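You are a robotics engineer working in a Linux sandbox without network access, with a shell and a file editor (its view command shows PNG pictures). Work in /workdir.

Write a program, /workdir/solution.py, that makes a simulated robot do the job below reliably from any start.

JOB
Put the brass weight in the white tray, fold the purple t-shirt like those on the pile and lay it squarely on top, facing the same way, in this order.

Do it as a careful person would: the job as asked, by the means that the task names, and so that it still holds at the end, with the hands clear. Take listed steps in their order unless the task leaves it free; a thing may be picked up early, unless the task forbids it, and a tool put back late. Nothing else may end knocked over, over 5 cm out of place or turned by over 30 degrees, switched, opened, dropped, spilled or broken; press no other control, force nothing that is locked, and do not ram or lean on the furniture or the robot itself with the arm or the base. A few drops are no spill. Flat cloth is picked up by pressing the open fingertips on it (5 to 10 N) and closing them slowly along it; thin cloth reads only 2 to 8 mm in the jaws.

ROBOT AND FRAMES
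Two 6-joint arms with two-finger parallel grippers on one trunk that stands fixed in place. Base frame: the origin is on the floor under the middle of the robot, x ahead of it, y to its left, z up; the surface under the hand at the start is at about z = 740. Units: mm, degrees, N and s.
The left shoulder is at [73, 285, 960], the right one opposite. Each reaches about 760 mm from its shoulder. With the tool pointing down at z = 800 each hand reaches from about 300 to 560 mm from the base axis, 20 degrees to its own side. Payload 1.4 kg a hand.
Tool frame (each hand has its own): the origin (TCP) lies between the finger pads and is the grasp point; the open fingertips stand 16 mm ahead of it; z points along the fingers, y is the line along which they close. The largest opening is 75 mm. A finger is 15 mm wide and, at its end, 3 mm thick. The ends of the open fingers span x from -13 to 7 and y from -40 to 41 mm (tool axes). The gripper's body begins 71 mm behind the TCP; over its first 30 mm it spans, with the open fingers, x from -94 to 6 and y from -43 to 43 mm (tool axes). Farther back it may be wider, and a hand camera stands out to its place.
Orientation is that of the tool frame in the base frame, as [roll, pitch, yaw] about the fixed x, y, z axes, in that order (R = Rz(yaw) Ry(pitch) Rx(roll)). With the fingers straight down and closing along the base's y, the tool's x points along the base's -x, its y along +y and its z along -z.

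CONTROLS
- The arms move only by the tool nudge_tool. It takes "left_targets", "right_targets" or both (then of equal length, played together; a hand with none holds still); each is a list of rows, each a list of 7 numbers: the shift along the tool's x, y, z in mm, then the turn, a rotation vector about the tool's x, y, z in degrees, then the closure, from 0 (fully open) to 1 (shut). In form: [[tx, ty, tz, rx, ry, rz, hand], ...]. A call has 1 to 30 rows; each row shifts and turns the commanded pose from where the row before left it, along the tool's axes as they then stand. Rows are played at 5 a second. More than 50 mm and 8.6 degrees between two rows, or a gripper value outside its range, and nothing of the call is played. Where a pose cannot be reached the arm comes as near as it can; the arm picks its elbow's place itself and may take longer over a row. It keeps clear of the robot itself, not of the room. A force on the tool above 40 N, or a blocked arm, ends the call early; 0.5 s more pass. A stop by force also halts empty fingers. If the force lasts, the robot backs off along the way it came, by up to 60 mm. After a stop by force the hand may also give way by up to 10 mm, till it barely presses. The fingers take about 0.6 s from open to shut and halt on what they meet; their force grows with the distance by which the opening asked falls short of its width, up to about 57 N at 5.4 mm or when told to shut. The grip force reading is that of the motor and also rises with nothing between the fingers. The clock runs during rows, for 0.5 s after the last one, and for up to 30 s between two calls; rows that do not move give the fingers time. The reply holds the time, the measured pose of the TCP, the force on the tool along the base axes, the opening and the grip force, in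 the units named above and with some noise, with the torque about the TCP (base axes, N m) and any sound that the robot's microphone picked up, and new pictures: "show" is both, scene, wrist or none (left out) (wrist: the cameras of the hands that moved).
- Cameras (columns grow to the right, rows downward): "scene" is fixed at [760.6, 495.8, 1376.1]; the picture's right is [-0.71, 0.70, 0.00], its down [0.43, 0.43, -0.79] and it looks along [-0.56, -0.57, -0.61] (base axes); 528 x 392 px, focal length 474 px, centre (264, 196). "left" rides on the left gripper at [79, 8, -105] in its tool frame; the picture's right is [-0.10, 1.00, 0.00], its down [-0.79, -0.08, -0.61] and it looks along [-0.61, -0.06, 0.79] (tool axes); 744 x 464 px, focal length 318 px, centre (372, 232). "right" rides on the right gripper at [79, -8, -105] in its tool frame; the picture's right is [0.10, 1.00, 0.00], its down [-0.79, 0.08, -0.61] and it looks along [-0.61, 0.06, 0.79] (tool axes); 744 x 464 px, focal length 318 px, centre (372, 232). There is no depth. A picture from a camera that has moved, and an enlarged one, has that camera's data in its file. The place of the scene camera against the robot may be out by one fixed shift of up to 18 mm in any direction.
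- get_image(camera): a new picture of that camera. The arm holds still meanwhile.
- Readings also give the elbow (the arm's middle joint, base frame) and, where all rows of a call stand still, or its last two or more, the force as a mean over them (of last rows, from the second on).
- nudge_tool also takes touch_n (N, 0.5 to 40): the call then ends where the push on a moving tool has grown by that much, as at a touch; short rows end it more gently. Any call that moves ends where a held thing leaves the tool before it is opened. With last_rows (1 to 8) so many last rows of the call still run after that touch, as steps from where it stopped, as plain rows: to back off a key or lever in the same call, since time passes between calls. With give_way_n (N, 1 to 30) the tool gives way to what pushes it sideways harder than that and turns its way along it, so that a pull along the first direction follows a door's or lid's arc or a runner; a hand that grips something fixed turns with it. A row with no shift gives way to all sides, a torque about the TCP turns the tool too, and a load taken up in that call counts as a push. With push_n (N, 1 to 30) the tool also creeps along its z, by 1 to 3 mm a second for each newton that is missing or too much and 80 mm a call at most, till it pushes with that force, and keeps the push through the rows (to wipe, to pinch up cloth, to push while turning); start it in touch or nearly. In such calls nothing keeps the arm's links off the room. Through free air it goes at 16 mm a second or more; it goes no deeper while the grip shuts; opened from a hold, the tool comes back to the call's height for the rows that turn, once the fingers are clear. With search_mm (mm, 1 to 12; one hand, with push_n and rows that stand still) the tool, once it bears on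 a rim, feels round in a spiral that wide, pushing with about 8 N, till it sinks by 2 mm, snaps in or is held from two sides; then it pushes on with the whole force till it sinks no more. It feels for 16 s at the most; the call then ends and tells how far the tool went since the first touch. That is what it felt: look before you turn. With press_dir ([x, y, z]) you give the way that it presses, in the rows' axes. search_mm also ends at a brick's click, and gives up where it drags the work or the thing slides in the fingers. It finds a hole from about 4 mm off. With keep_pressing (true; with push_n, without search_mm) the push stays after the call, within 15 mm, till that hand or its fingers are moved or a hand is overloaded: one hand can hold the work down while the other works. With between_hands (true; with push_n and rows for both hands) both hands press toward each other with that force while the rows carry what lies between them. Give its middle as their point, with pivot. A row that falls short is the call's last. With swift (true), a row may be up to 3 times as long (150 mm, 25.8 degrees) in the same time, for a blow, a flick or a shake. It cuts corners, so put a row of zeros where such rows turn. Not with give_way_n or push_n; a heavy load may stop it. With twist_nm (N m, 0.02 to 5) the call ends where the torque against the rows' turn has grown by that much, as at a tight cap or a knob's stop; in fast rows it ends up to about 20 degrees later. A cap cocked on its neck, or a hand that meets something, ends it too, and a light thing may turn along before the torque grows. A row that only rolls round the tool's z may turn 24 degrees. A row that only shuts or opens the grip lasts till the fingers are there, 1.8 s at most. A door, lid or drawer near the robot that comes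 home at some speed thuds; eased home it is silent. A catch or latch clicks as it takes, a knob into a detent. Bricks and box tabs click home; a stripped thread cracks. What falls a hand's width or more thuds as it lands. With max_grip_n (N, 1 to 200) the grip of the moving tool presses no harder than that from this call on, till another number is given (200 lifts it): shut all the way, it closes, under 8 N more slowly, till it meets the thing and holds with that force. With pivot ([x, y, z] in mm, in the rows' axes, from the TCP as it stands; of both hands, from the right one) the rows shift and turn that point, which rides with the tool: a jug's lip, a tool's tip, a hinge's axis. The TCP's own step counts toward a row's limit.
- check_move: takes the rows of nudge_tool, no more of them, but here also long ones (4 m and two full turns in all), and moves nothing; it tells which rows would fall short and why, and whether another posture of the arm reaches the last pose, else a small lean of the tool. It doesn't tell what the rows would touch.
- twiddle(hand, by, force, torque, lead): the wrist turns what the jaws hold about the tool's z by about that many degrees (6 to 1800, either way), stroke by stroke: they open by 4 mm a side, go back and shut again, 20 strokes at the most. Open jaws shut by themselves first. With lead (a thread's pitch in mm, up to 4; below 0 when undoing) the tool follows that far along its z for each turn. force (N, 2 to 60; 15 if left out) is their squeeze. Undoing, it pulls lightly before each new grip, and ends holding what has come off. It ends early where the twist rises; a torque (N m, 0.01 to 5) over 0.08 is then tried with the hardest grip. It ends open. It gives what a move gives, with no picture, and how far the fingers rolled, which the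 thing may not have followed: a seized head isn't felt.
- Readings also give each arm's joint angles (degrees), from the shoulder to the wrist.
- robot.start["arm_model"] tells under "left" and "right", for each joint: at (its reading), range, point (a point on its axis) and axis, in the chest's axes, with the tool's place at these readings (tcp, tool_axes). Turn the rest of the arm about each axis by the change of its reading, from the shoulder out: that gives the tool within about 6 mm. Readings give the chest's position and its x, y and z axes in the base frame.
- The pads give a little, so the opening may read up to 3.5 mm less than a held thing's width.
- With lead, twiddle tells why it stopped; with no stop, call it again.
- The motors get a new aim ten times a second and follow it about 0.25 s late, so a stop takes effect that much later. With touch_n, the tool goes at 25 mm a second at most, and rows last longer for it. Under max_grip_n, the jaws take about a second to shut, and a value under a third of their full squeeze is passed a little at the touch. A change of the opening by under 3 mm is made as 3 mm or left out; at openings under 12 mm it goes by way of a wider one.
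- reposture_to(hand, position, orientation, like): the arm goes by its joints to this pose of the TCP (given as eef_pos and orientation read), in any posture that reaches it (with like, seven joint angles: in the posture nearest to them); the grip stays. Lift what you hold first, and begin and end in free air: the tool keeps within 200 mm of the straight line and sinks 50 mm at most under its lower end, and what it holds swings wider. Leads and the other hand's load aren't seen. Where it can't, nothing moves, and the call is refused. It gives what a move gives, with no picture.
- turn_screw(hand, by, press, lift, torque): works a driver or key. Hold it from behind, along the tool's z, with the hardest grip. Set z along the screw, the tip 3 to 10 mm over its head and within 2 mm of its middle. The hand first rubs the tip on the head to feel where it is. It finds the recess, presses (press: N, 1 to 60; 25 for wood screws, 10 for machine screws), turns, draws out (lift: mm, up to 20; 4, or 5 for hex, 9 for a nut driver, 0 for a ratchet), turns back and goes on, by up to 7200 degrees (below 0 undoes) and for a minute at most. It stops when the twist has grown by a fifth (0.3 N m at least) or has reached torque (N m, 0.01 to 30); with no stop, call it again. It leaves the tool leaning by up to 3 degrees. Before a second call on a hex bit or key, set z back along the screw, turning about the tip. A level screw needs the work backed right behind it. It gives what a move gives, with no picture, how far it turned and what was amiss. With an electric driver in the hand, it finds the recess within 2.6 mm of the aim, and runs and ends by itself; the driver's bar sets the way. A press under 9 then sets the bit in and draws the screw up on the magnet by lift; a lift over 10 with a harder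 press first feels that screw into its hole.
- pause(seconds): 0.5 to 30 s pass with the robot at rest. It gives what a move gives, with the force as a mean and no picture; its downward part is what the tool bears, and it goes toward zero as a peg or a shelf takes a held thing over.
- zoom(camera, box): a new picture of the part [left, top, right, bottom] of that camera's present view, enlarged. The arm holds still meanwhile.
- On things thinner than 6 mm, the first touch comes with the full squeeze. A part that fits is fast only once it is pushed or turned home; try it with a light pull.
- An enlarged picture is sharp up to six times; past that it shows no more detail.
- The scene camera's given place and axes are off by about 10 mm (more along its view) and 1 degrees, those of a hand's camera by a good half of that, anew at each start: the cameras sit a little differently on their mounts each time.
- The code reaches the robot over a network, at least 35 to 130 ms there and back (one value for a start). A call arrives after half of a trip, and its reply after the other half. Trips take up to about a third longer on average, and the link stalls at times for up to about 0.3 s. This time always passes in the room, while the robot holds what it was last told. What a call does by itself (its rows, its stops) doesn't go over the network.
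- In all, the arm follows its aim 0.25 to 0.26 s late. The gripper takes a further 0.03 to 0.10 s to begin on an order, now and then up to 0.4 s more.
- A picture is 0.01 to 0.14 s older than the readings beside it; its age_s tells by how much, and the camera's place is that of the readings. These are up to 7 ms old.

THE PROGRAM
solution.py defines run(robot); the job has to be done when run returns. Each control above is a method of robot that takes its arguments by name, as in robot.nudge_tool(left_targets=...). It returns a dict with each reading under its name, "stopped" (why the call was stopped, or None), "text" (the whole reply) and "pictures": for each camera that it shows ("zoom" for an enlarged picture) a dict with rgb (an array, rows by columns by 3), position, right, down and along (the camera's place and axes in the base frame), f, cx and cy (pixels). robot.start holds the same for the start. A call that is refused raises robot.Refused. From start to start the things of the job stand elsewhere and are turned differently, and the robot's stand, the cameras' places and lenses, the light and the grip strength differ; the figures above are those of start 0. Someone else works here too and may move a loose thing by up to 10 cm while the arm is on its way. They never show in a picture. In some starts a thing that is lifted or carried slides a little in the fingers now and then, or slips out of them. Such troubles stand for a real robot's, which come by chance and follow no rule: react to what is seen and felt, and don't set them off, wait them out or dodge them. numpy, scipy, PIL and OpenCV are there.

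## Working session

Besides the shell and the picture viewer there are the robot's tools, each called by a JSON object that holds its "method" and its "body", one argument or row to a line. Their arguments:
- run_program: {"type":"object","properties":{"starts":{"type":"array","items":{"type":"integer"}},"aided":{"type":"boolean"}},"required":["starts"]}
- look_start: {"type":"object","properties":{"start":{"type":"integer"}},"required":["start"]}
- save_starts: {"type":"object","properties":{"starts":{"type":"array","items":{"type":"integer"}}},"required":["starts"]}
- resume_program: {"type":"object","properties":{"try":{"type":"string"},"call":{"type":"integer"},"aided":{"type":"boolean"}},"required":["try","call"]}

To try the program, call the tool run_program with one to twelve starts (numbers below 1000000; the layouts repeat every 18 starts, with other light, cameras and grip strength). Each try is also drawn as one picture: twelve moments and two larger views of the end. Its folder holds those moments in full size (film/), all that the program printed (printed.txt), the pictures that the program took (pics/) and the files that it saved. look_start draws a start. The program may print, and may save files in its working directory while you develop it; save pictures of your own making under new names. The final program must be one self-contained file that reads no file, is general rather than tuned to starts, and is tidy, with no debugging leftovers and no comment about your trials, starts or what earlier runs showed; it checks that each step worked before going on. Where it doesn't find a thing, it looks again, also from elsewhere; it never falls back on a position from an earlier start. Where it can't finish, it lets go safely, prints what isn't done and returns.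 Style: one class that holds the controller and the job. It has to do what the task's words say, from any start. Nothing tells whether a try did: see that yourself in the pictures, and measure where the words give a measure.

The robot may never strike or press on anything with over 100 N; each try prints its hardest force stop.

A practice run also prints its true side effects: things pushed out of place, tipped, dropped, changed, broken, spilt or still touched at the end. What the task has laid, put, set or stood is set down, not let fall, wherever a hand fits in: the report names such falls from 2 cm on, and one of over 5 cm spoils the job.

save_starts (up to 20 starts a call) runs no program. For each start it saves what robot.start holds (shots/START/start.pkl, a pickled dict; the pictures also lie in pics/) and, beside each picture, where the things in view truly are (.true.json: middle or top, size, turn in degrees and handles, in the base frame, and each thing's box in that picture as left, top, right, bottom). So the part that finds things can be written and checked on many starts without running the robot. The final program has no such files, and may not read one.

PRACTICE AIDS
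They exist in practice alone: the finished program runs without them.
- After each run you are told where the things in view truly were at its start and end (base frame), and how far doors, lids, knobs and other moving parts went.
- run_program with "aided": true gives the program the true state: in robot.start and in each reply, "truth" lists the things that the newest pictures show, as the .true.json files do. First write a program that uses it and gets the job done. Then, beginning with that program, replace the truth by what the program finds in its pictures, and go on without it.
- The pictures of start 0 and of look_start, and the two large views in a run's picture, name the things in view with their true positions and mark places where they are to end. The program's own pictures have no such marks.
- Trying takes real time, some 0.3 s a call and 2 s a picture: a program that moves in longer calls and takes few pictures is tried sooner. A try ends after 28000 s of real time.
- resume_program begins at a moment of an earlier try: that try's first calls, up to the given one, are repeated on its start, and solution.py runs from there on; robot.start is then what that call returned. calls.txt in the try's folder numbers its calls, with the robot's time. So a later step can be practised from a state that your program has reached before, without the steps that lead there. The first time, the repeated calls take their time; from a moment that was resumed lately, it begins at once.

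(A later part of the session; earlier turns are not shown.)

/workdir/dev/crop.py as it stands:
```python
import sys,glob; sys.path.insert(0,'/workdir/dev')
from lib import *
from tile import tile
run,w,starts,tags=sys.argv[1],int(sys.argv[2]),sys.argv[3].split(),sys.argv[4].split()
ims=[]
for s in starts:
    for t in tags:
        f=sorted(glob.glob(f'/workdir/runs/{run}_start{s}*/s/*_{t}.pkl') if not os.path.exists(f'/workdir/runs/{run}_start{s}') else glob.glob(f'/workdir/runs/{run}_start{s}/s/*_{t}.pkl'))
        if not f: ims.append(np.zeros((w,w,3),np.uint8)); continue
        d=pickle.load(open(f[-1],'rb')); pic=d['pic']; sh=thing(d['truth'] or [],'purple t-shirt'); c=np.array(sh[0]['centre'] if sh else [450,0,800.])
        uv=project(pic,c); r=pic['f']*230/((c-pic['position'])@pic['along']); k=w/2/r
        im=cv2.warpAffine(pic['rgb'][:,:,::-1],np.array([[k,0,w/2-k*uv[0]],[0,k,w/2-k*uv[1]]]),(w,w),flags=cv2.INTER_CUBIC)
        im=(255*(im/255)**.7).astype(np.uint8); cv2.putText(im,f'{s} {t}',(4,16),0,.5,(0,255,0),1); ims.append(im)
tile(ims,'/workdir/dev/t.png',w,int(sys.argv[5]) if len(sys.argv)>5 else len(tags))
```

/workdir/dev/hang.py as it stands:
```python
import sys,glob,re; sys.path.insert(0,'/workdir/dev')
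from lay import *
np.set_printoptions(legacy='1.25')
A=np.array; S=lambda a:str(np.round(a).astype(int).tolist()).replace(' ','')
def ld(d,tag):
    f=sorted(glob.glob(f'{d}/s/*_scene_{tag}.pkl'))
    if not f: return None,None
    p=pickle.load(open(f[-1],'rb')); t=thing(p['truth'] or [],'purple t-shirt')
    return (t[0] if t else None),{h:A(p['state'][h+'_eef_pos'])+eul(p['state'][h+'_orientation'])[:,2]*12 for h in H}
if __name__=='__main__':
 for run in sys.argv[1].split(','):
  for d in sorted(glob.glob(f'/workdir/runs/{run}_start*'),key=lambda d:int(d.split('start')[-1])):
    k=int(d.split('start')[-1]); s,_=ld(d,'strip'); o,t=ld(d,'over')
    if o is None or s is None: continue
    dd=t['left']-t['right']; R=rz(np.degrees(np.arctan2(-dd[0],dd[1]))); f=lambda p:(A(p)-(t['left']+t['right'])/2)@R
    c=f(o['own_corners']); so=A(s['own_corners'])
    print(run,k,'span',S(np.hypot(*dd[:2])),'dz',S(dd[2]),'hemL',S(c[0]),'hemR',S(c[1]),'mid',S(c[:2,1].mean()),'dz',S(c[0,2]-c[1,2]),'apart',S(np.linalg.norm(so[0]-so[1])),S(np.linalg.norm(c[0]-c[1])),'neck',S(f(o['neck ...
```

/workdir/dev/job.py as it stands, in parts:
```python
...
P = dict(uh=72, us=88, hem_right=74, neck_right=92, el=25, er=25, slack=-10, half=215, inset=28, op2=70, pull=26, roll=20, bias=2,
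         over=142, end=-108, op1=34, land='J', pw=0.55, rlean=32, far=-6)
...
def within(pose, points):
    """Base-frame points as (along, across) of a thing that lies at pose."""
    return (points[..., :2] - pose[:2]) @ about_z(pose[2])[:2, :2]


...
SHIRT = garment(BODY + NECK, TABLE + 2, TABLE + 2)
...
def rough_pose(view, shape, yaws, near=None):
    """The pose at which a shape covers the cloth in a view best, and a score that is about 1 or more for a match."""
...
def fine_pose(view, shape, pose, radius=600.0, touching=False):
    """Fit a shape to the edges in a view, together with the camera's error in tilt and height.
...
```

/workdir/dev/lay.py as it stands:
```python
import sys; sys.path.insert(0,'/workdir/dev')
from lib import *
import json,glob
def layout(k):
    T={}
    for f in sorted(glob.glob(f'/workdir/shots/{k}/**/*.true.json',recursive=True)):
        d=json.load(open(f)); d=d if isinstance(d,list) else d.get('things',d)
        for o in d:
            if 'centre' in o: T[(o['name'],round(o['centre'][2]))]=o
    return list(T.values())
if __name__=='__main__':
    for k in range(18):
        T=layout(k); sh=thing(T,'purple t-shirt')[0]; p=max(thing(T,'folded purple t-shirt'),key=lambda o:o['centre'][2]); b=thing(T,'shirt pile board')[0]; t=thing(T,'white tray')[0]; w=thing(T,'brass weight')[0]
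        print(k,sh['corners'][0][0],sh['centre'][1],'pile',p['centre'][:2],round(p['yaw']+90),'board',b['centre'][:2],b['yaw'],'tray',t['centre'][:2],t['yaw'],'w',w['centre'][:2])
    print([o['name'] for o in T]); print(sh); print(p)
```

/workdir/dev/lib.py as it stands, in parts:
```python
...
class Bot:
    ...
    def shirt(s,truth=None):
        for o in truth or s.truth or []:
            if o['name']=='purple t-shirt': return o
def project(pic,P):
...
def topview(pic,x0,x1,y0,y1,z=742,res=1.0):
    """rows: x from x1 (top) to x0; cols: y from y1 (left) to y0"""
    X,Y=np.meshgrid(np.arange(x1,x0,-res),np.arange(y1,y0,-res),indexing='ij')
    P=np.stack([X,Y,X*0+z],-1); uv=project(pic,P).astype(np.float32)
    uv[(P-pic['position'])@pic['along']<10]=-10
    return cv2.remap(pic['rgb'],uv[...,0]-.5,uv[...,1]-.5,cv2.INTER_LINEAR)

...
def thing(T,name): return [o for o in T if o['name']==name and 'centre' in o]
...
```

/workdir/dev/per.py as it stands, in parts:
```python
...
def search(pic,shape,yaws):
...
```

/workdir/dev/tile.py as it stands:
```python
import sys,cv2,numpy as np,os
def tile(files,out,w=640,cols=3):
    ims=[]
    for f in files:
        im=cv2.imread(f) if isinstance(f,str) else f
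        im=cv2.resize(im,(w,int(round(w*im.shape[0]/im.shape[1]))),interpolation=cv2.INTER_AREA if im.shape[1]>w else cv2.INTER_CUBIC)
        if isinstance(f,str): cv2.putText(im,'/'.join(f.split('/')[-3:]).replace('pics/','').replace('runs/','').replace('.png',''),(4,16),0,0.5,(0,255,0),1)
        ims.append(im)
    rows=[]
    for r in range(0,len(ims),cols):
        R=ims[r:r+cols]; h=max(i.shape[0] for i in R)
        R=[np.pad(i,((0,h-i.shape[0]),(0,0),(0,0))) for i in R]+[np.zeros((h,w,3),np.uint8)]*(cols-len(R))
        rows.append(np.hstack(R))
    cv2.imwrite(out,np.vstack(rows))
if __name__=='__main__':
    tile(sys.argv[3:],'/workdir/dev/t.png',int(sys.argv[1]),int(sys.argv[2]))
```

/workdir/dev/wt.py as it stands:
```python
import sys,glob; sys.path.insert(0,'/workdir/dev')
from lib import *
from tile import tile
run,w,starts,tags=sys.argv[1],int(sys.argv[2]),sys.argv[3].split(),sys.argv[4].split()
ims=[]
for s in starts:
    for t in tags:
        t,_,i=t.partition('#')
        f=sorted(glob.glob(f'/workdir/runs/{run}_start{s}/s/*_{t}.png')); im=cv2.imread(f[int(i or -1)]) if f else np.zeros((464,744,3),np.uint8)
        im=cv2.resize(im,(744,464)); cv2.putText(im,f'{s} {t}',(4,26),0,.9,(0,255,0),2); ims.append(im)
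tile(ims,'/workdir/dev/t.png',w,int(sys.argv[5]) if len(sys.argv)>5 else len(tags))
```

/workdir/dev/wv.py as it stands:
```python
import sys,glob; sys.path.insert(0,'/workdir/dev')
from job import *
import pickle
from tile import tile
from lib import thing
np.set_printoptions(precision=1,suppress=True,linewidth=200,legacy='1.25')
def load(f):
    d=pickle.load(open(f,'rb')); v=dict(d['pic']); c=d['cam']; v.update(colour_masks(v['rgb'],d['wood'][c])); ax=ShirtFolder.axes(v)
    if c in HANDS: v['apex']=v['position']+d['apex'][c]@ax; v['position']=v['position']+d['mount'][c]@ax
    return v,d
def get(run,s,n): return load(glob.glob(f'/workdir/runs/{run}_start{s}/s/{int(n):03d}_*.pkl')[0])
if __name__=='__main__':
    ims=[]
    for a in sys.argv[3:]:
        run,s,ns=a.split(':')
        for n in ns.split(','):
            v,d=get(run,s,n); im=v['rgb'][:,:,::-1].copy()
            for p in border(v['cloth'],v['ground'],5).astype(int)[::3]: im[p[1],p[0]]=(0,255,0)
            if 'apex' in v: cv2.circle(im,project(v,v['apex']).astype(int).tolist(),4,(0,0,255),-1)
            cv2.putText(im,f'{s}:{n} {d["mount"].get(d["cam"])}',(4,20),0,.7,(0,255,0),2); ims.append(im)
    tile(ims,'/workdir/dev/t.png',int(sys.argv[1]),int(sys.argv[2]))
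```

```bash
cd /workdir; python dev/ev.py 019; python dev/lat.py 019; python dev/crop.py 019 320 "0 2 3 4 5 6 10 11 12 14 15 16" "landed check_pile" 6
```

```text
019 0 L0 {slack:-10,roll:20,inset:28}   
  strip yaw 0 len 423 hem [74,-95] sh [67,-88] own [15,-35] top 765  drag neck [-17,-4] hem [[33,-3],[30,1]] hands [3,9]   7.9/28.0 -0.7/29.0 n 8 w 2.5; 1.7; 5.9 5.1;
  hang span 105 dz -4 hem [[31,-178],[-6,-197]] neck [33,-30,-178]  END near [[-120,94],[-118,-79]] far [[82,82],[77,-84]] W 173>166 neck [82,-14] hem [[45,43],[76,-15]] top 832 open 0.26
019 2 L2 {slack:-22,roll:35,inset:20}   
  strip yaw 2 len 423 hem [90,-85] sh [85,-81] own [22,-38] top 763  drag neck [-10,5] hem [[27,-4],[29,-8]] hands [2,2]   1.6/25.0 4.7/22.0 n 6 w 2.5; 2.7; 6.9 7.1;
  hang span 154 dz -4 hem [[41,-202],[-62,-180]] neck [35,31,-201]  END near [[-116,88],[-117,-101]] far [[81,119],[83,-100]] W 189>219 neck [101,27] hem [[82,47],[58,-66]] top 828 open 0.32
019 3 L3 {slack:-22,roll:20,inset:28}   
  strip yaw 0 len 424 hem [73,-73] sh [90,-90] own [-8,-2] top 761  drag neck [-16,-8] hem [[36,-5],[32,-10]] hands [6,7]   1.2/None 5.1/25.0 n 4 w 2.3; 2.6; 6.6 7.9;
  hang span 104 dz 3 hem [[4,-182],[-8,-182]] neck [38,-20,-190]  END near [[-112,81],[-125,-90]] far [[83,103],[86,-102]] W 171>206 neck [96,-14] hem [[54,-4],[43,-23]] top 827 open 0.29
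019 4 L4 {slack:-10,roll:35,inset:20} EXC RuntimeError: the arms have no way to the next place  
  strip yaw 1 len 417 hem [98,-95] sh [83,-81] own [28,-37] top 761  drag neck [-15,-28] hem [[31,5],[26,-7]] hands [1,3]   3.3/None 9.7/22.0 n 6 w 2.2; 2.4; 3.7 5.1;
019 5 L5 {slack:-22,roll:35,inset:28} EXC RuntimeError: the arms have no way to the next place  
  strip yaw 6 len 412 hem [114,-79] sh [81,-46] own [47,-32] top 764  drag neck [-21,7] hem [[33,-3],[33,0]] hands [3,10]   3.6/29.0 7.4/33.0 n 5 w 2.8; 2.5; 8.0 7.9;
  hang span 103 dz -33 hem [[62,-193],[10,-236]] neck [26,82,-172]019 6 L6 {slack:-10,roll:20,inset:28}  ['ENDED stopped in row 4 (left hand): the held thing left'] 
  strip yaw 1 len 421 hem [86,-97] sh [86,-97] own [21,-46] top 763  drag neck [-14,-11] hem [[35,-5],[33,-9]] hands [2,2]   8.2/None 6.3/27.0 n 7 w 2.3; 2.9; 7.4 6.5;
  hang span 137 dz -11 hem [[23,-177],[-36,-180]] neck [36,-28,-193]  END near [[-116,103],[-125,-86]] far [[96,106],[84,-100]] W 190>206 neck [98,-2] hem [[47,52],[60,-36]] top 821 open 0.31
019 10 L10 {slack:-22,roll:20,inset:20}   
  strip yaw 3 len 413 hem [118,-78] sh [92,-53] own [47,-32] top 764  drag neck [-14,-9] hem [[27,0],[33,-7]] hands [2,6]   2.8/24.0 5.7/23.0 n 7 w 2.6; 2.6; 6.4 7.5;
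  hang span 140 dz -9 hem [[40,-192],[-49,-202]] neck [32,-2,-198]  END near [[-111,79],[-113,-83]] far [[96,87],[103,-88]] W 162>174 neck [102,-16] hem [[66,30],[80,-84]] top 826 open 0.28
019 11 L11 {slack:-10,roll:35,inset:28} EXC RuntimeError: the arms have no way to the next place  
  strip yaw 2 len 415 hem [101,-95] sh [87,-81] own [31,-48] top 765  drag neck [-21,-11] hem [[32,-4],[37,0]] hands [1,5]   4.3/30.0 2.9/29.0 n 6 w 2.4; 2.8; 7.7 7.7;
019 12 L12 {slack:-22,roll:35,inset:28} EXC RuntimeError: a place is out of the arms' reach ['ENDED short []', 'ENDED short []', 'ENDED short []'] 
  strip yaw 1 len 422 hem [86,-72] sh [86,-72] own [9,-11] top 765  drag neck [-12,7] hem [[32,1],[32,0]] hands [6,8]   -0.6/24.0 6.4/28.0 n 7 w 3.2; 4.1; 7.4 3.6;
019 14 L14 {slack:-10,roll:20,inset:20}   
  strip yaw 1 len 426 hem [72,-89] sh [81,-98] own [-7,-23] top 775  drag neck [-3,3] hem [[14,30],[11,19]] hands [5,0]   1.2/18.0 7.9/25.0 n 9 w 1.8; 3.4; 3.8 3.5; 3.7;
  hang span 154 dz 3 hem [[22,-161],[12,-115]] neck [67,-14,-224]  END near [[-105,96],[-119,-98]] far [[108,74],[83,-122]] W 193>197 neck [130,-32] hem [[48,35],[13,3]] top 830 open 0.34
019 15 L15 {slack:-22,roll:20,inset:28}   
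  strip yaw 0 len 418 hem [89,-95] sh [87,-94] own [24,-39] top 769  drag neck [-24,-15] hem [[32,-9],[31,-8]] hands [3,2]   1.7/29.0 2.6/25.0 n 4 w 2.3; 2.9; 6.9 7.4;
  hang span 109 dz 4 hem [[39,-190],[-21,-185]] neck [21,0,-188]  END near [[-119,97],[-133,-86]] far [[91,85],[65,-111]] W 183>196 neck [84,-13] hem [[59,34],[52,-51]] top 824 open 0.3
019 16 L16 {slack:-10,roll:35,inset:28}   
  strip yaw -2 len 419 hem [59,-78] sh [81,-99] own [-40,-29] top 766  drag neck [-17,-16] hem [[34,-9],[32,-11]] hands [3,5]   7.8/30.0 5.3/23.0 n 7 w 2.5; 3.5; 5.2 8.0;
  hang span 107 dz -4 hem [[-11,-171],[-35,-188]] neck [20,-27,-191]  END near [[-123,71],[-116,-87]] far [[94,99],[72,-103]] W 158>202 neck [92,-18] hem [[47,-1],[67,-27]] top 826 open 0.29
k estx est_near est_far lag dinset near-hands far-est along near far
[  8.2 -98.7  -0.1   1.2  -3.4   0.4   3.5  -4.8 -20.3  -0.1  -3.6] [ 5.9  1.5  5.5  3.8  2.   1.9  5.8 10.6  3.1  6.1  9.7]
[[ 1.    0.73  0.66 -0.5  -0.44 -0.31]
 [ 0.73  1.    0.83 -0.62 -0.66 -0.41]
 [ 0.66  0.83  1.   -0.2  -0.74 -0.25]
 [-0.5  -0.62 -0.2   1.    0.23  0.69]
 [-0.44 -0.66 -0.74  0.23  1.    0.11]
 [-0.31 -0.41 -0.25  0.69  0.11  1.  ]]
```

View /workdir/dev/t.png

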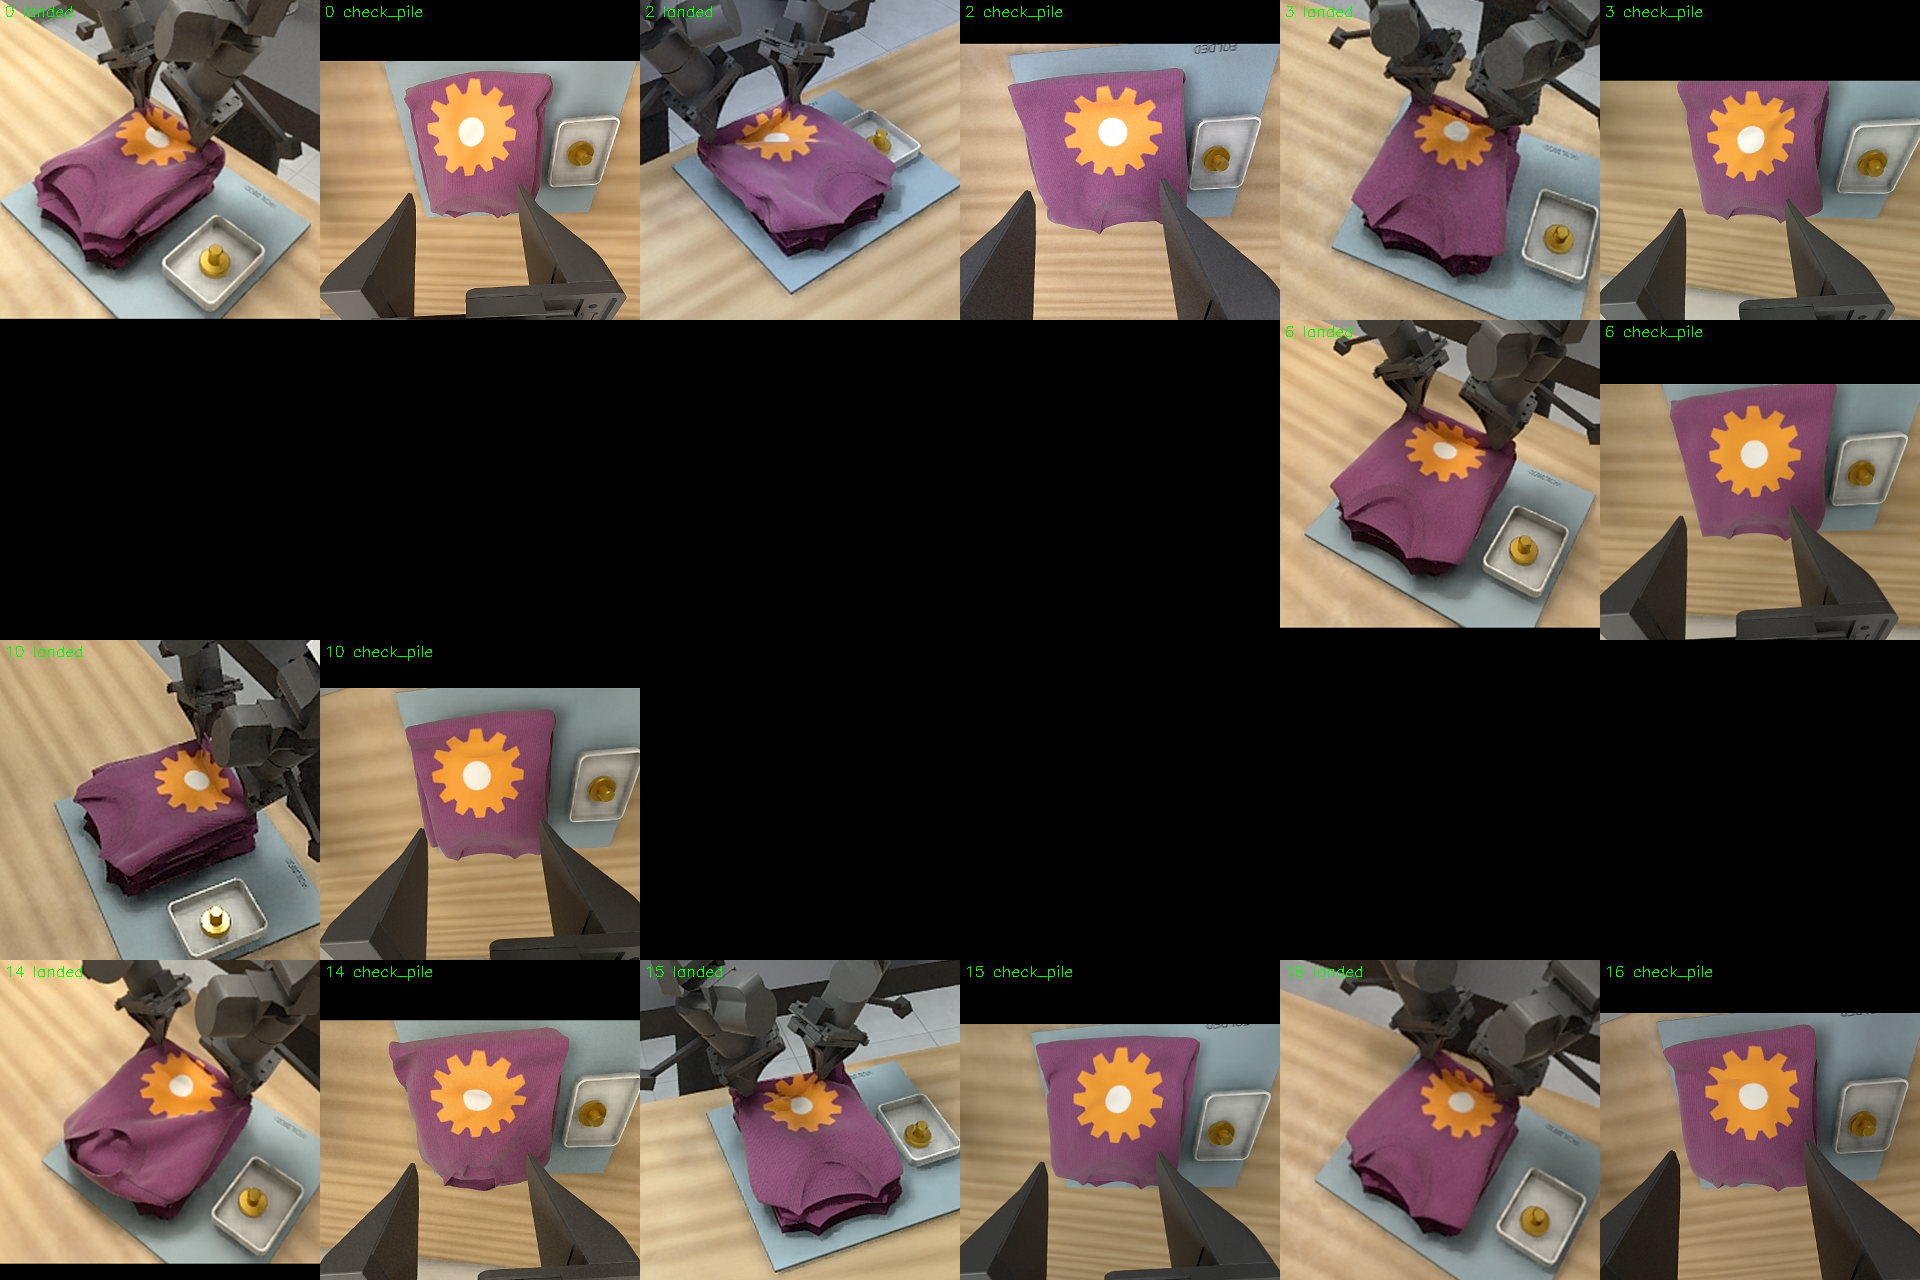

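```bash
cd /workdir; cat > dev/zz.py <<'E'
import sys,glob,re; sys.path.insert(0,'/workdir/dev')
from hang import *
def quad(C):
    C=A(C,float); C=C[np.argsort(C[:,0])]; return np.r_[C[:2][np.argsort(-C[:2,1])],C[2:][np.argsort(-C[2:,1])]]
def parse(l): return {h:dict(p=A(p.split(),float),d=A(d.split(),float),tilt=int(t),F=A(F.split(),float),w=float(w),g=float(g)) for h,p,d,t,F,w,g in re.findall(r'\| (\w) \[(.*?)\] d=\[(.*?)\] tilt=(\d+) F=\[(.*?)\] w=(\S+) g=(\S+)',l)}
if __name__=='__main__':
 rows=[]
 for run in sys.argv[1].split(','):
  for d in glob.glob(f'/workdir/runs/{run}_start*'):
    k=int(d.split('start')[-1]); L=open(d+'/log.txt').read().split('\n'); s,_=ld(d,'strip')
    if not s: continue
    pin=[parse(l) for l in L if l.startswith('pinch') and re.search('g=[1-9]',l)]; fs=[parse(l) for l in L if l.startswith('fold_sides')]
    l=[p['l'] for p in pin if list(p)==['l']][0]; r=[p['r'] for p in pin if list(p)==['r']][0]; b=[p for p in pin if len(p)==2]
    Q=quad(s['corners']); o=A(s['own_corners']); rev=fs[2]
    rows.append((k%18,run,k,f"L z {l['p'][2]:.0f} t{l['tilt']} w{l['w']} lag {rev['l']['d'][2]:.0f} hemW {Q[0,1]-Q[1,1]:.0f} flaps {Q[0,1]-o[0,1]:.0f} {o[1,1]-Q[1,1]:.0f} | R z {r['p'][2]:.0f} t{r['tilt']} w{r['w']} lag {rev['r']['d'][2]:.0f} shW {Q[2,1]-Q[3,1]:.0f} = {Q[2,1]-s['neck'][1]:.0f}+{s['neck'][1]-Q[3,1]:.0f} sleeves {Q[2,1]-o[3,1]:.0f} {o[2,1]-Q[3,1]:.0f} | half z",[int(b[0][h]['p'][2]) for h in 'lr'] if b else ''))
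 for r in sorted(rows): print(*r)
E
python dev/zz.py 018,019; grep -A40 "LOOK strip" runs/019_start14/log.txt | grep -v "look\|LOOK" | cut -c1-200 | head -24; grep "lay_on" runs/019_start{5,12}/log.txt | cut -c25-200
```

```text
0 019 0 L z 752 t38 w2.5 lag 2 hemW 168 flaps 59 60 | R z 748 t17 w1.7 lag 0 shW 155 = 67+88 sleeves 122 149 | half z [750, 748]
1 018 1 L z 751 t11 w2.8 lag 1 hemW 183 flaps 81 35 | R z 748 t16 w2.5 lag -1 shW 164 = 85+79 sleeves 162 97 | half z [749, 747]
1 018 1009 L z 751 t9 w2.9 lag 2 hemW 182 flaps 74 47 | R z 748 t19 w3.1 lag 0 shW 176 = 86+90 sleeves 151 151 | half z [749, 747]
2 019 2 L z 757 t29 w2.5 lag 6 hemW 175 flaps 68 47 | R z 746 t20 w2.7 lag -6 shW 166 = 85+81 sleeves 150 107 | half z [756, 748]
3 019 3 L z 762 t38 w2.3 lag 6 hemW 146 flaps 81 71 | R z 746 t13 w2.6 lag -8 shW 180 = 90+90 sleeves 157 141 | half z [758, 749]
4 019 4 L z 754 t41 w2.2 lag 3 hemW 193 flaps 70 58 | R z 751 t22 w2.4 lag -4 shW 164 = 83+81 sleeves 151 151 | half z [752, 750]
5 019 5 L z 747 t16 w2.8 lag 5 hemW 192 flaps 67 45 | R z 765 t44 w2.5 lag -5 shW 125 = 81+44 sleeves 123 141 | half z [748, 757]
6 019 6 L z 754 t39 w2.3 lag -5 hemW 183 flaps 65 51 | R z 747 t13 w2.9 lag -3 shW 183 = 86+97 sleeves 153 134 | half z [751, 748]
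7 018 7 L z 751 t6 w2.9 lag 2 hemW 178 flaps 69 43 | R z 748 t20 w3.1 lag -2 shW 167 = 86+81 sleeves 151 139 | half z [750, 750]
7 018 1015 L z 751 t8 w3.0 lag 3 hemW 176 flaps 80 25 | R z 748 t18 w3.0 lag 0 shW 166 = 85+81 sleeves 152 141 | half z [749, 750]
8 018 8 L z 758 t20 w2.7 lag 2 hemW 151 flaps 79 59 | R z 751 t24 w1.9 lag 0 shW 157 = 68+89 sleeves 145 148 | half z [759, 746]
8 018 1016 L z 758 t21 w2.9 lag 3 hemW 176 flaps 67 58 | R z 751 t24 w2.5 lag 5 shW 167 = 77+90 sleeves 162 149 | half z [758, 746]
10 019 10 L z 752 t32 w2.6 lag 4 hemW 196 flaps 71 46 | R z 754 t29 w2.6 lag -7 shW 144 = 92+52 sleeves 143 147 | half z [750, 755]
11 019 11 L z 750 t35 w2.4 lag 2 hemW 195 flaps 70 46 | R z 751 t23 w2.8 lag -2 shW 168 = 87+81 sleeves 149 155 | half z [751, 751]
12 018 12 L z 758 t24 w2.9 lag 1 hemW 142 flaps 81 75 | R z 749 t28 w4.7 lag 0 shW 159 = 80+79 sleeves 140 136 | half z [756, 746]
12 018 1002 L z 757 t24 w1.8 lag -1 hemW 120 flaps 91 85 | R z 749 t28 w4.2 lag 3 shW 182 = 90+92 sleeves 130 125 | half z [756, 746]
12 019 12 L z 757 t23 w3.2 lag 6 hemW 157 flaps 76 60 | R z 749 t28 w4.1 lag -2 shW 158 = 86+72 sleeves 148 139 | half z [757, 747]
13 018 13 L z 757 t25 w2.8 lag 1 hemW 147 flaps 81 60 | R z 751 t28 w2.8 lag 2 shW 176 = 88+88 sleeves 152 156 | half z [756, 749]
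13 018 1003 L z 757 t25 w3.1 lag 3 hemW 174 flaps 70 59 | R z 752 t31 w3.1 lag -2 shW 164 = 88+76 sleeves 155 110 | half z [756, 748]
14 019 14 L z 751 t38 w1.8 lag 0 hemW 160 flaps 78 66 | R z 747 t19 w3.4 lag 2 shW 178 = 80+98 sleeves 124 108 | half z [750, 747]
15 019 15 L z 760 t45 w2.3 lag 4 hemW 184 flaps 65 56 | R z 746 t20 w2.9 lag -7 shW 181 = 87+94 sleeves 154 120 | half z [756, 749]
16 019 16 L z 766 t40 w2.5 lag 2 hemW 136 flaps 99 48 | R z 748 t16 w3.5 lag 0 shW 180 = 81+99 sleeves 157 145 | half z [759, 748]
17 018 17 L z 753 t20 w2.7 lag 2 hemW 166 flaps 67 53 | R z 749 t26 w2.7 lag -2 shW 171 = 85+86 sleeves 147 161 | half z [756, 750]
17 018 1007 L z 753 t20 w2.7 lag -1 hemW 170 flaps 68 32 | R z 748 t25 w2.7 lag -4 shW 168 = 83+85 sleeves 144 161 | half z [755, 749]
NOTE strip right 1.7240367 (array([ 255.8, -145.3,    2.5,    2.8,    0.9,  -17.2]), 166, 135) [73, 71]
NOTE edges [  87.1   89.   -74.6 -126.4]
NOTE pile [123.8   2.1  10.8] [103.1  -2.1   9.3] [126.    7.4  10. ]
pinch        t=75 n=14 gap=30 | l [473 -71 795] d=[ 5  1 10] tilt=22 F=[ 3 -1  1] w=69.8 g=0 | r [ 475 -220  791] d=[1 0 6] tilt=31 F=[1 0 2] w=69.7 g=0
NOTE half L -8.0 -2.0
NOTE half R -1.3 27.0
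press        t=78 n=11 gap=(16, 'ha', 'ha') | l [463 -97 752] d=[ 6 -2 21] tilt=23 F=[ 2 -1  5] w=69.8 g=1 | r [ 469 -227  749] d=[ 3  1 18] tilt=32 F=[-2 -1  8] w=69.7 g=0
NOTE half L 5.3 27.0
NOTE half R 6.0 34.0
press        t=82 n=12 gap=(16, 'ha', 'ha') | l [462 -93 751] d=[ 3 -5 20] tilt=23 F=[-3  3  4] w=69.8 g=0 | r [ 468 -238  748] d=[ 2  2 17] tilt=32 F=[-3  0  7] w=69.7 g=0
NOTE half L 6.8 26.5
NOTE half R 7.9 25.0
press        t=85 n=12 gap=40 | l [465 -88 751] d=[ 2 -6 20] tilt=23 F=[0 0 5] w=69.8 g=0
NOTE half L 5.8 22.0
pinch        t=101 n=12 gap=41 | l [470 -91 750] d=[ 7 -9 19] tilt=24 F=[-4  4  4] w=3.8 g=18 | r [ 477 -235  747] d=[11  5 16] tilt=34 F=[0 0 7] w=3.5 g=56
pinch        t=102 n=2 gap=41 | l [464 -86 753] d=[ 2 -4  0] tilt=22 F=[-2  1 -1] w=69.7 g=0
press        t=105 n=11 gap=40 | l [466 -87 751] d=[ 3 -5 20] tilt=23 F=[-1  1  5] w=69.7 g=0
NOTE half L 3.9 16.0
press        t=108 n=12 gap=35 | l [467 -90 751] d=[ 3 -3 20] tilt=23 F=[-2  2  5] w=69.7 g=0
NOTE half L 1.2 18.0
pinch        t=115 n=12 gap=36 | l [472 -96 750] d=[ 8 -8 19] tilt=24 F=[-5  4  3] w=3.7 g=56
lay_on_pile  t=118 n=11 gap=52 | l [ 468  -89 1042] d=[-2 -6  6] tilt=48 F=[-6  3 -4] w=3.7 g=56 | r [ 474 -242 1026] d=[ -4   6 -10] tilt=56 F=[-4  4 -4] w=3.4 g=56
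lay_on_pile  t=121 n=10 gap=144 | l [ 585  153 1012] d=[-3 -8  7] tilt=48 F=[-5 -2 -2] w=3.7 g=56 | r [ 604    1 1009] d=[-7  4  4] tilt=66 F=[-3 -1  0] w=3.4 g=56
lay_on_pile  t=101 n=11 gap=51 | l [ 515  -66 1020] d=[ -2  -7 -16] tilt=67 F=[-3 -1 -4] w=7.9 g=15 | r [ 513 -181 1029] d=[-4  9 -7] tilt=71 F=[-5  4 -3] w=7.5 g=10
lay_on_pile  t=104 n=13 gap=138 | l [ 623  268 1002] d=[ -3 -16  -3] tilt=84 F=[ 1 -4 -1] w=7.9 g=14 | r [ 602  167 1035] d=[-14  13  30] tilt=87 F=[-10  -2   1] w=7.5 g=9
    self.lay_on_pile(strip)
  File "/workdir/dev/job.py", line 852, in lay_on_pile
:lay_on_pile  t=97 n=11 gap=41 | l [ 496  -77 1042] d=[-2 -6  6] tilt=62 F=[-9  2 -4] w=7.0 g=17 | r [ 490 -200 1023] d=[ -4   3 -13] tilt=69 F=[-1  1 -2] w=3.6 g=55
:lay_on_pile  t=102 n=15 gap=136 | l [ 622  226 1047] d=[-18 -42  42] tilt=69 F=[2 0 0] w=7.0 g=17 | r [ 641  111 1039] d=[-26 -28  34] tilt=95 F=[ 1  1 -1] w=3.4 g=55
:lay_on_pile  t=104 n=5 gap=142 | l [ 626  233 1047] d=[-14 -35  42] tilt=70 F=[-1 -1 -1] w=7.0 g=16 | r [ 638  117 1032] d=[-30 -22  27] tilt=95 F=[ 5  3 -1] w=3.4 g=55
:lay_on_pile  t=106 n=4 gap=147 | l [ 630  244 1030] d=[ -9 -24  25] tilt=72 F=[ 0 -1  0] w=7.0 g=16 | r [ 632  126 1031] d=[-35 -13  26] tilt=95 F=[ 0  1 -2] w=3.4 g=55
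:    self.lay_on_pile(strip)
:  File "/workdir/dev/job.py", line 851, in lay_on_pile
```

```bash
cd /workdir; grep -h "^fold_sides\|^take_fold\|^pinch.*g=[1-9]" runs/018_start1002/log.txt runs/019_start14/log.txt | cut -c1-175 | grep -v "g=0 .*g=0$"; python dev/wt.py 019 380 "0 2 3 4 5 6 10 11 12 14 15 16" "right_measure_strip" 4; cp dev/t.png /tmp/a.png; python - <<'E'
import sys; sys.path.insert(0,'/workdir/dev')
from wv import *
from lib import topview
ims=[]
for s in "0 2 3 4 5 6 10 11 12 14 15 16".split():
    v,d=load(sorted(glob.glob(f'/workdir/runs/019_start{s}/s/*right_measure_strip.pkl'))[-1]); c=np.array(thing(d['truth'],'purple t-shirt')[0]['centre'])
    im=topview(d['pic'],c[0]-290,c[0]+250,c[1]-150,c[1]+150,748)[:,:,::-1]; im=(255*(im/255)**.7).astype(np.uint8).copy(); cv2.putText(im,s,(4,16),0,.6,(0,255,0),2); ims.append(im)
cv2.imwrite('/workdir/dev/t.png',np.vstack([np.hstack(ims[:6]),np.hstack(ims[6:])]))
E
```

```text
pinch        t=32 n=6 gap=151 | l [ 325 -209  757] d=[  6 -12  26] tilt=24 F=[0 0 5] w=1.8 g=55
take_fold_line t=34 n=7 gap=153 | l [ 245 -137  823] d=[ 0  0 -7] tilt=49 F=[ 1 -4  1] w=1.8 g=56 | r [ 444 -381  932] d=[-6 -1  2] tilt=9 F=[-4  1  0] w=14.2 g=0
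take_fold_line t=37 n=8 gap=73 | r [ 621 -135  834] d=[5 1 4] tilt=25 F=[-10  -4  -1] w=14.2 g=0
pinch        t=48 n=6 gap=56 | r [ 618 -131  749] d=[ 9  1 18] tilt=28 F=[-5 -2  4] w=4.2 g=7
fold_sides   t=50 n=3 gap=56 | l [ 243 -132  848] d=[ -2   5 -12] tilt=49 F=[ 1  0 -4] w=1.8 g=55 | r [ 606 -133  823] d=[ -2  -1 -18] tilt=24 F=[ 0  0 -2] w=4.2 g=6
fold_sides   t=52 n=9 gap=67 | l [ 289  -64 1055] d=[ 2  1 -9] tilt=59 F=[ 0 -1 -1] w=1.8 g=55 | r [ 666  -51 1080] d=[  0   0 -18] tilt=64 F=[-1  0 -2] w=4.2 g=6
fold_sides   t=54 n=10 gap=120 | l [ 289 -228  881] d=[ 2  4 -1] tilt=71 F=[-3  5  2] w=1.8 g=55 | r [ 665 -250  920] d=[-1  2  3] tilt=43 F=[3 0 1] w=4.2 g=6
fold_sides   t=58 n=12 gap=72 | l [289 -76 763] d=[  2 -11   7] tilt=38 F=[ 1 -2  0] w=1.8 g=56 | r [666 -53 762] d=[ 0 -3  6] tilt=41 F=[-12  -5   3] w=4.2 g=6
pinch        t=83 n=8 gap=43 | l [516 -94 756] d=[  5 -19  36] tilt=35 F=[-5  3  6] w=4.6 g=12 | r [ 480 -182  746] d=[10 16 26] tilt=42 F=[-4  1 10] w=4.2 g=12
pinch        t=94 n=8 gap=30 | r [ 483 -171  746] d=[11 14 26] tilt=42 F=[-5  0  9] w=3.4 g=56
pinch        t=31 n=6 gap=94 | l [ 274 -296  751] d=[  6 -10  20] tilt=38 F=[-4 10  4] w=1.8 g=52
take_fold_line t=33 n=7 gap=95 | l [ 246 -150  825] d=[ 1  0 -5] tilt=49 F=[ 3 -4 -1] w=1.9 g=53 | r [ 444 -382  931] d=[-6 -2  1] tilt=10 F=[-5  1 -1] w=13.6 g=0
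take_fold_line t=35 n=6 gap=101 | r [ 586 -222  837] d=[1 1 7] tilt=15 F=[-8 -2 -1] w=13.6 g=0
pinch        t=54 n=6 gap=99 | r [ 614 -259  747] d=[ 7  0 16] tilt=19 F=[-4  0  4] w=3.4 g=7
fold_sides   t=56 n=3 gap=97 | l [ 245 -147  850] d=[  0   3 -10] tilt=49 F=[-2  1 -2] w=1.9 g=53 | r [ 601 -259  827] d=[ -6  -1 -14] tilt=17 F=[ 6  0 -2] w=3.4 g=7
fold_sides   t=58 n=11 gap=94 | l [ 288  -87 1058] d=[  4  -1 -10] tilt=59 F=[ 0 -1 -1] w=1.8 g=52 | r [ 679  -75 1091] d=[-4 -1 -7] tilt=66 F=[4 0 3] w=3.4 g=7
fold_sides   t=61 n=10 gap=97 | l [ 288 -253  886] d=[4 4 0] tilt=71 F=[-2  6  2] w=1.8 g=52 | r [ 679 -274  918] d=[-4  2  2] tilt=45 F=[-3  1  0] w=3.4 g=7
fold_sides   t=64 n=12 gap=64 | l [286 -95 760] d=[ 2 -8  4] tilt=38 F=[ 1 -3 -1] w=1.8 g=52 | r [681 -76 760] d=[-2 -1  4] tilt=42 F=[-10  -4   1] w=3.4 g=6
pinch        t=101 n=12 gap=41 | l [470 -91 750] d=[ 7 -9 19] tilt=24 F=[-4  4  4] w=3.8 g=18 | r [ 477 -235  747] d=[11  5 16] tilt=34 F=[0 0 7] w=3.5 g=56
pinch        t=115 n=12 gap=36 | l [472 -96 750] d=[ 8 -8 19] tilt=24 F=[-5  4  3] w=3.7 g=56
```

View /workdir/dev/t.png

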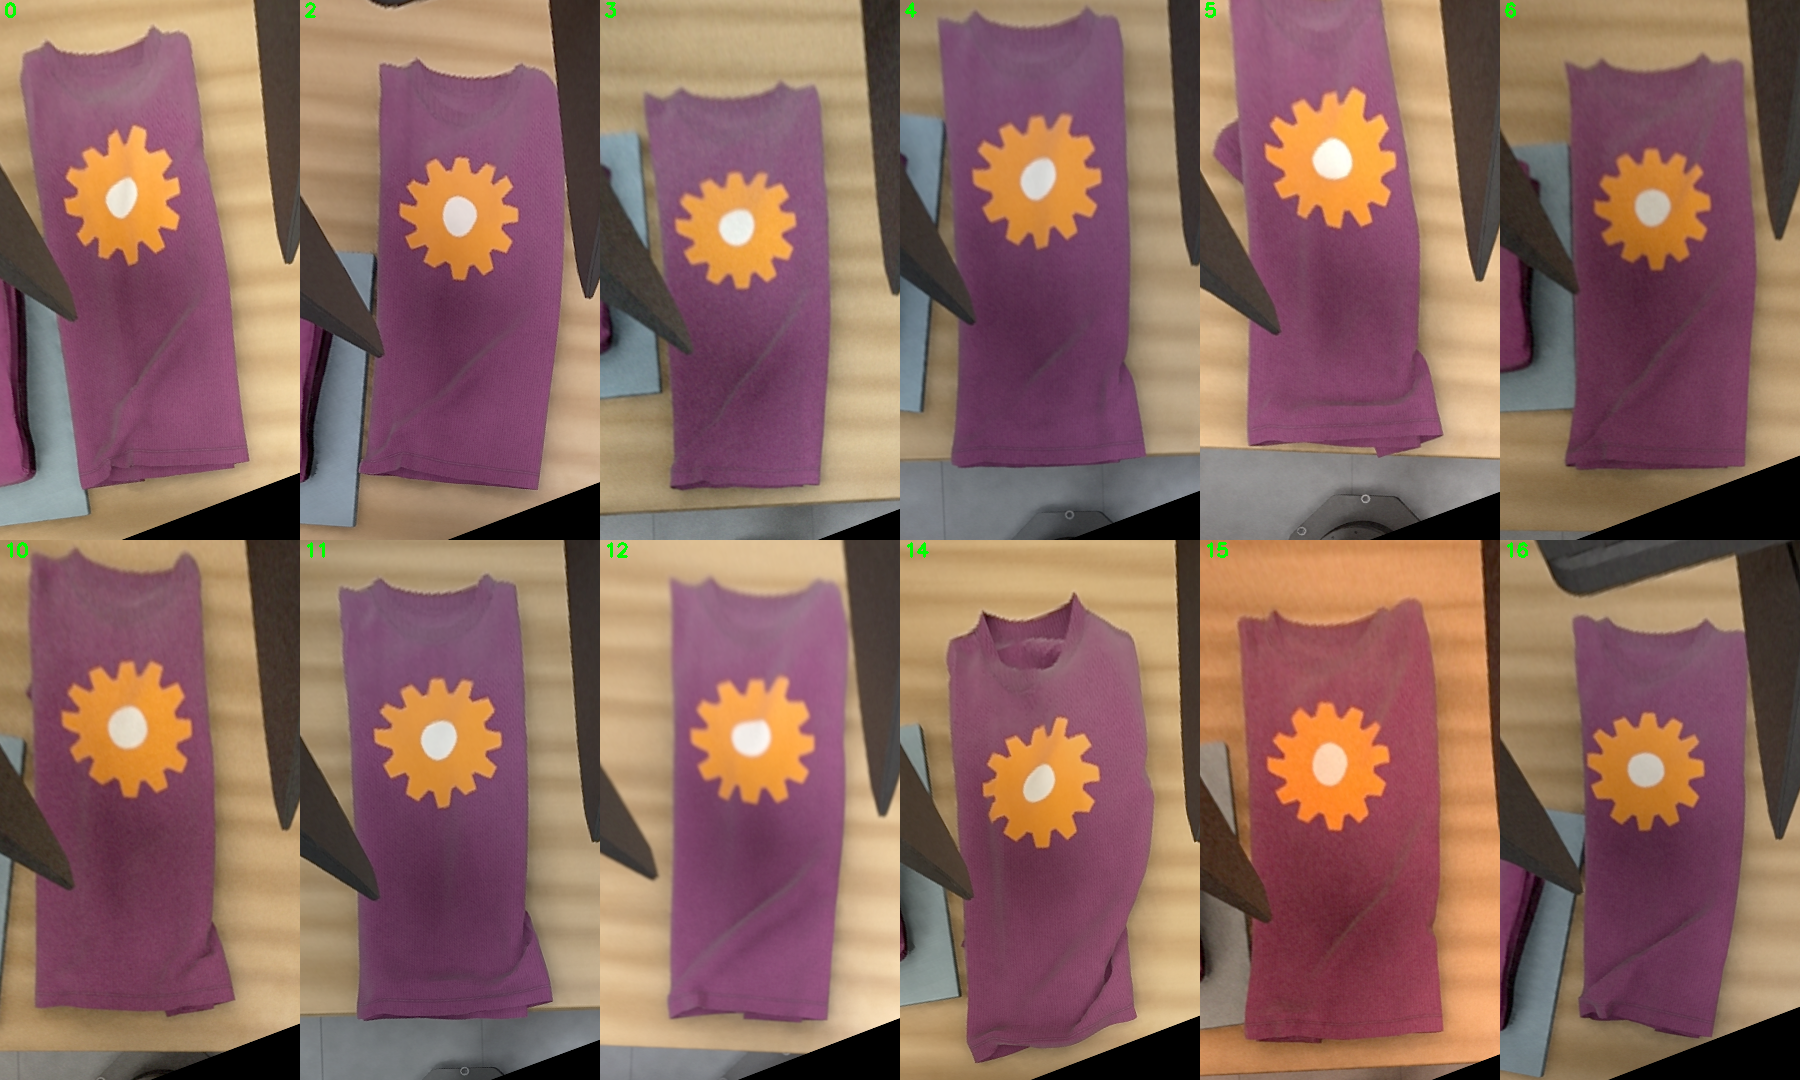

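```bash
cd /workdir; cat > /tmp/a.py <<'E'
import sys; sys.path.insert(0,'/workdir/dev')
from zz import *
import job
from wv import load
from job import fine_pose,rough_pose,SHIRT,within
rows=[];T=[];T2=[];T3=[]
for run in ('016','017','018','019'):
  for d in glob.glob(f'/workdir/runs/{run}_start*'):
    k=int(d.split('start')[-1]); L=open(d+'/log.txt').read().split('\n'); s,_=ld(d,'strip')
    pin=[parse(l) for l in L if l.startswith('pinch') and re.search('g=[1-9]',l) and ' n=2 ' not in l]
    l=[p['l'] for p in pin if list(p)==['l']][0]; r=[p['r'] for p in pin if list(p)==['r']][0]
    T.append((round(l['w']+l['g']/32,1),int(l['g']))); T2.append((round(r['w']+r['g']/32,1),int(r['g']))); T3+=[(round(q['w']+q['g']/32,1),int(q['g'])) for p in pin if len(p)==2 for q in p.values()]
    if l['w']<2: continue
    Q=quad(s['corners']); o=A(s['own_corners']); u=148-(Q[0,1]-o[0,1])
    fs=sorted(glob.glob(d+'/s/*.pkl')); i=[j for j,f in enumerate(fs) if 'right_take_fold' in f][0]
    v0,_=load([f for f in fs[:i] if 'left_find_shirt' in f][-1]); ps=[f for f in fs[:i] if 'left_pinch' in f]; v1,_=load(ps[0]); v2,_=load(ps[-1])
    p0,_=rough_pose(v0,SHIRT,range(-48,33,8)); row=[k%18,l['p'][2],u]
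    for pw in(0.55,0.15):
        job.P['pw']=pw; p=fine_pose(v0,SHIRT,p0)[0]; row.append(within(p,v2['apex'])[1]-u)
        q=fine_pose(v1,SHIRT,p)[0]; row.append(np.nan if q is None else within(q,v2['apex'])[1]-u)
        q=fine_pose(v2,SHIRT,p,touching=True)[0]; row.append(np.nan if q is None else within(q,v2['apex'])[1]-u)
    rows.append(row)
rows=A(sorted(rows)); np.set_printoptions(linewidth=200,suppress=True); print(rows.round().T)
print(np.nanmean(rows,0).round(1),np.nanstd(rows,0).round(1)); print([np.polyfit(rows[:,1]-751,rows[:,j],1).round(2) for j in (3,6)])
print(*sorted(T)); print(*sorted(T2)); print(*[a for a,b in sorted(T3)])
E
python /tmp/a.py
```

```text
[[   0.    0.    0.    1.    1.    1.    1.    2.    3.    3.    3.    4.    4.    4.    5.    5.    5.    6.    7.    7.    7.    7.    8.    8.    8.   10.   11.   12.   12.   12.   12.   13.
    13.   13.   13.   15.   16.   17.   17.   17.]
 [ 752.  752.  752.  751.  751.  751.  751.  757.  762.  763.  764.  754.  754.  754.  747.  747.  747.  754.  751.  751.  751.  751.  757.  758.  758.  752.  750.  757.  757.  758.  758.  757.
   757.  757.  758.  760.  766.  752.  753.  753.]
 [  74.   89.   91.   67.   68.   74.   81.   80.   67.   68.   63.   67.   78.   82.   80.   81.   85.   83.   68.   68.   79.   81.   80.   69.   81.   77.   78.   72.   78.   61.   67.   67.
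    78.   85.   66.   83.   49.   82.   80.   81.]
 [ -20.  -24.  -22.    1.   -8.   -4.   -6.  -18.   -7.   -5.   36.  -10.  -13.  -14.  -20.  -11.  -10.  -22.   -6.   -0.   -7.   -3.   -6.   -1.  -13.  -13.  -12.   -7.  -10.   -5.   -5.   -5.
   -14.  -16.  -14.  -20.   10.   -7.  -13.  -13.]
 [ -28.  -20.  -17.    1.  -11.    2.   -7.  -14.  -12.   -6.   37.  -41.  -13.  -12.  -21.   -6.   -7.  -13.   -9.   -7.  -14.   -2.   -5.    1.   -7.   -7.  -19.   -2.   -5.   39.   -0.   -2.
   -13.  -16.   -9.  -11.  -10.   -1.   -8.   -2.]
 [   2.  -21.  -20.    2.  -28.   -1.    4.  -34.   -7.   11.   37.   -6.  -12.  -11.  -52.   -6.   -7.  -22.  -22.   -1.   -7.   -2.   -5.    4.  -10.  -50.  -23.    2.   -3.   -0.    7.    3.
   -10.  -15.    6.  -18.   25.   -3.   -8.  -17.]
 [ -20.  -24.  -22.    1.   -8.   -4.   -6.  -18.   -9.   -9.   -3.  -10.  -13.  -14.  -20.  -10.  -10.  -22.   -6.   -0.   -7.   -2.   -7.   -4.  -14.  -13.  -12.   -7.  -10.   -7.   -6.   -5.
   -14.  -16.  -14.  -20.   -9.   -6.  -12.  -12.]
 [ -29.  -20.  -17.    1.  -14.   -1.   -7.  -14.   -7.   -6.   -3.  -54.  -13.  -12.  -21.   -6.   -7.  -13.   -2.  -36.  -14.   -2.   -8.    0.   -3.   -7.  -19.   -5.   -8.   44.   -3.   -4.
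   -13.  -16.  -10.  -32.   25.   -2.   -9.   -4.]
 [  -6.  -12.  -19.    2.  -68.  -19.    2. -111.   -7.  -69.   -2.   -7.  -12.  -12.  -89.   -6.   -7.  -20.  -13.   -1.   -7.   -2.   -5.    2.  -10. -129. -134.  -54.   -4.  -58.   -5.    2.
   -10.  -15.   -1.  -17.   32.   -3.   -9.  -23.]]
[  7.6 754.6  75.2  -8.9  -7.4  -7.9 -10.6  -9.3 -23.1] [ 5.3  4.5  8.5 10.1 13.2 16.5  6.2 14.9 36.6]
[array([  0.9, -12.2]), array([  0.1, -10.9])]
(2.5, 7) (2.8, 11) (3.4, 26) (3.4, 52) (3.5, 19) (3.5, 55) (3.8, 20) (3.9, 9) (3.9, 22) (3.9, 50) (3.9, 52) (4.0, 50) (4.0, 50) (4.0, 54) (4.0, 54) (4.0, 54) (4.0, 56) (4.0, 58) (4.1, 50) (4.1, 50) (4.1, 54) (4.2, 56) (4.3, 6) (4.3, 54) (4.3, 54) (4.3, 57) (4.4, 50) (4.5, 50) (4.5, 50) (4.5, 53) (4.5, 54) (4.5, 54) (4.5, 55) (4.5, 57) (4.5, 57) (4.5, 57) (4.5, 57) (4.6, 50) (4.6, 50) (4.6, 50) (4.7, 58) (4.8, 54)
(3.3, 54) (3.5, 57) (3.6, 7) (3.6, 55) (3.8, 57) (3.9, 12) (4.0, 26) (4.1, 25) (4.1, 50) (4.2, 54) (4.2, 55) (4.2, 58) (4.3, 6) (4.3, 50) (4.3, 50) (4.3, 51) (4.3, 53) (4.3, 54) (4.3, 54) (4.3, 54) (4.3, 55) (4.3, 57) (4.4, 7) (4.4, 50) (4.4, 50) (4.4, 59) (4.5, 50) (4.5, 51) (4.5, 54) (4.5, 54) (4.5, 54) (4.5, 57) (4.5, 57) (4.5, 57) (4.6, 50) (4.6, 53) (4.7, 50) (4.7, 50) (4.7, 50) (4.8, 50) (4.8, 54) (5.0, 8)
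1.3 4.4 4.5 4.5 4.6 4.6 5.0 5.2 5.3 5.4 5.4 5.5 5.7 5.8 5.8 5.9 6.1 6.2 6.3 6.4 6.4 6.5 6.5 6.6 6.6 6.6 6.6 6.7 6.7 6.7 6.8 6.8 6.8 6.8 6.9 6.9 6.9 6.9 6.9 7.0 7.0 7.1 7.1 7.1 7.2 7.2 7.2 7.2 7.3 7.4 7.4 7.5 7.5 7.5 7.5 7.5 7.7 7.7 7.7 7.7 7.8 7.9 7.9 7.9 8.0 8.0 8.0 8.0 8.0 8.1 8.1 8.1 8.1 8.2 8.3 8.3 8.3 8.3 8.3 8.5 8.5 8.7
```

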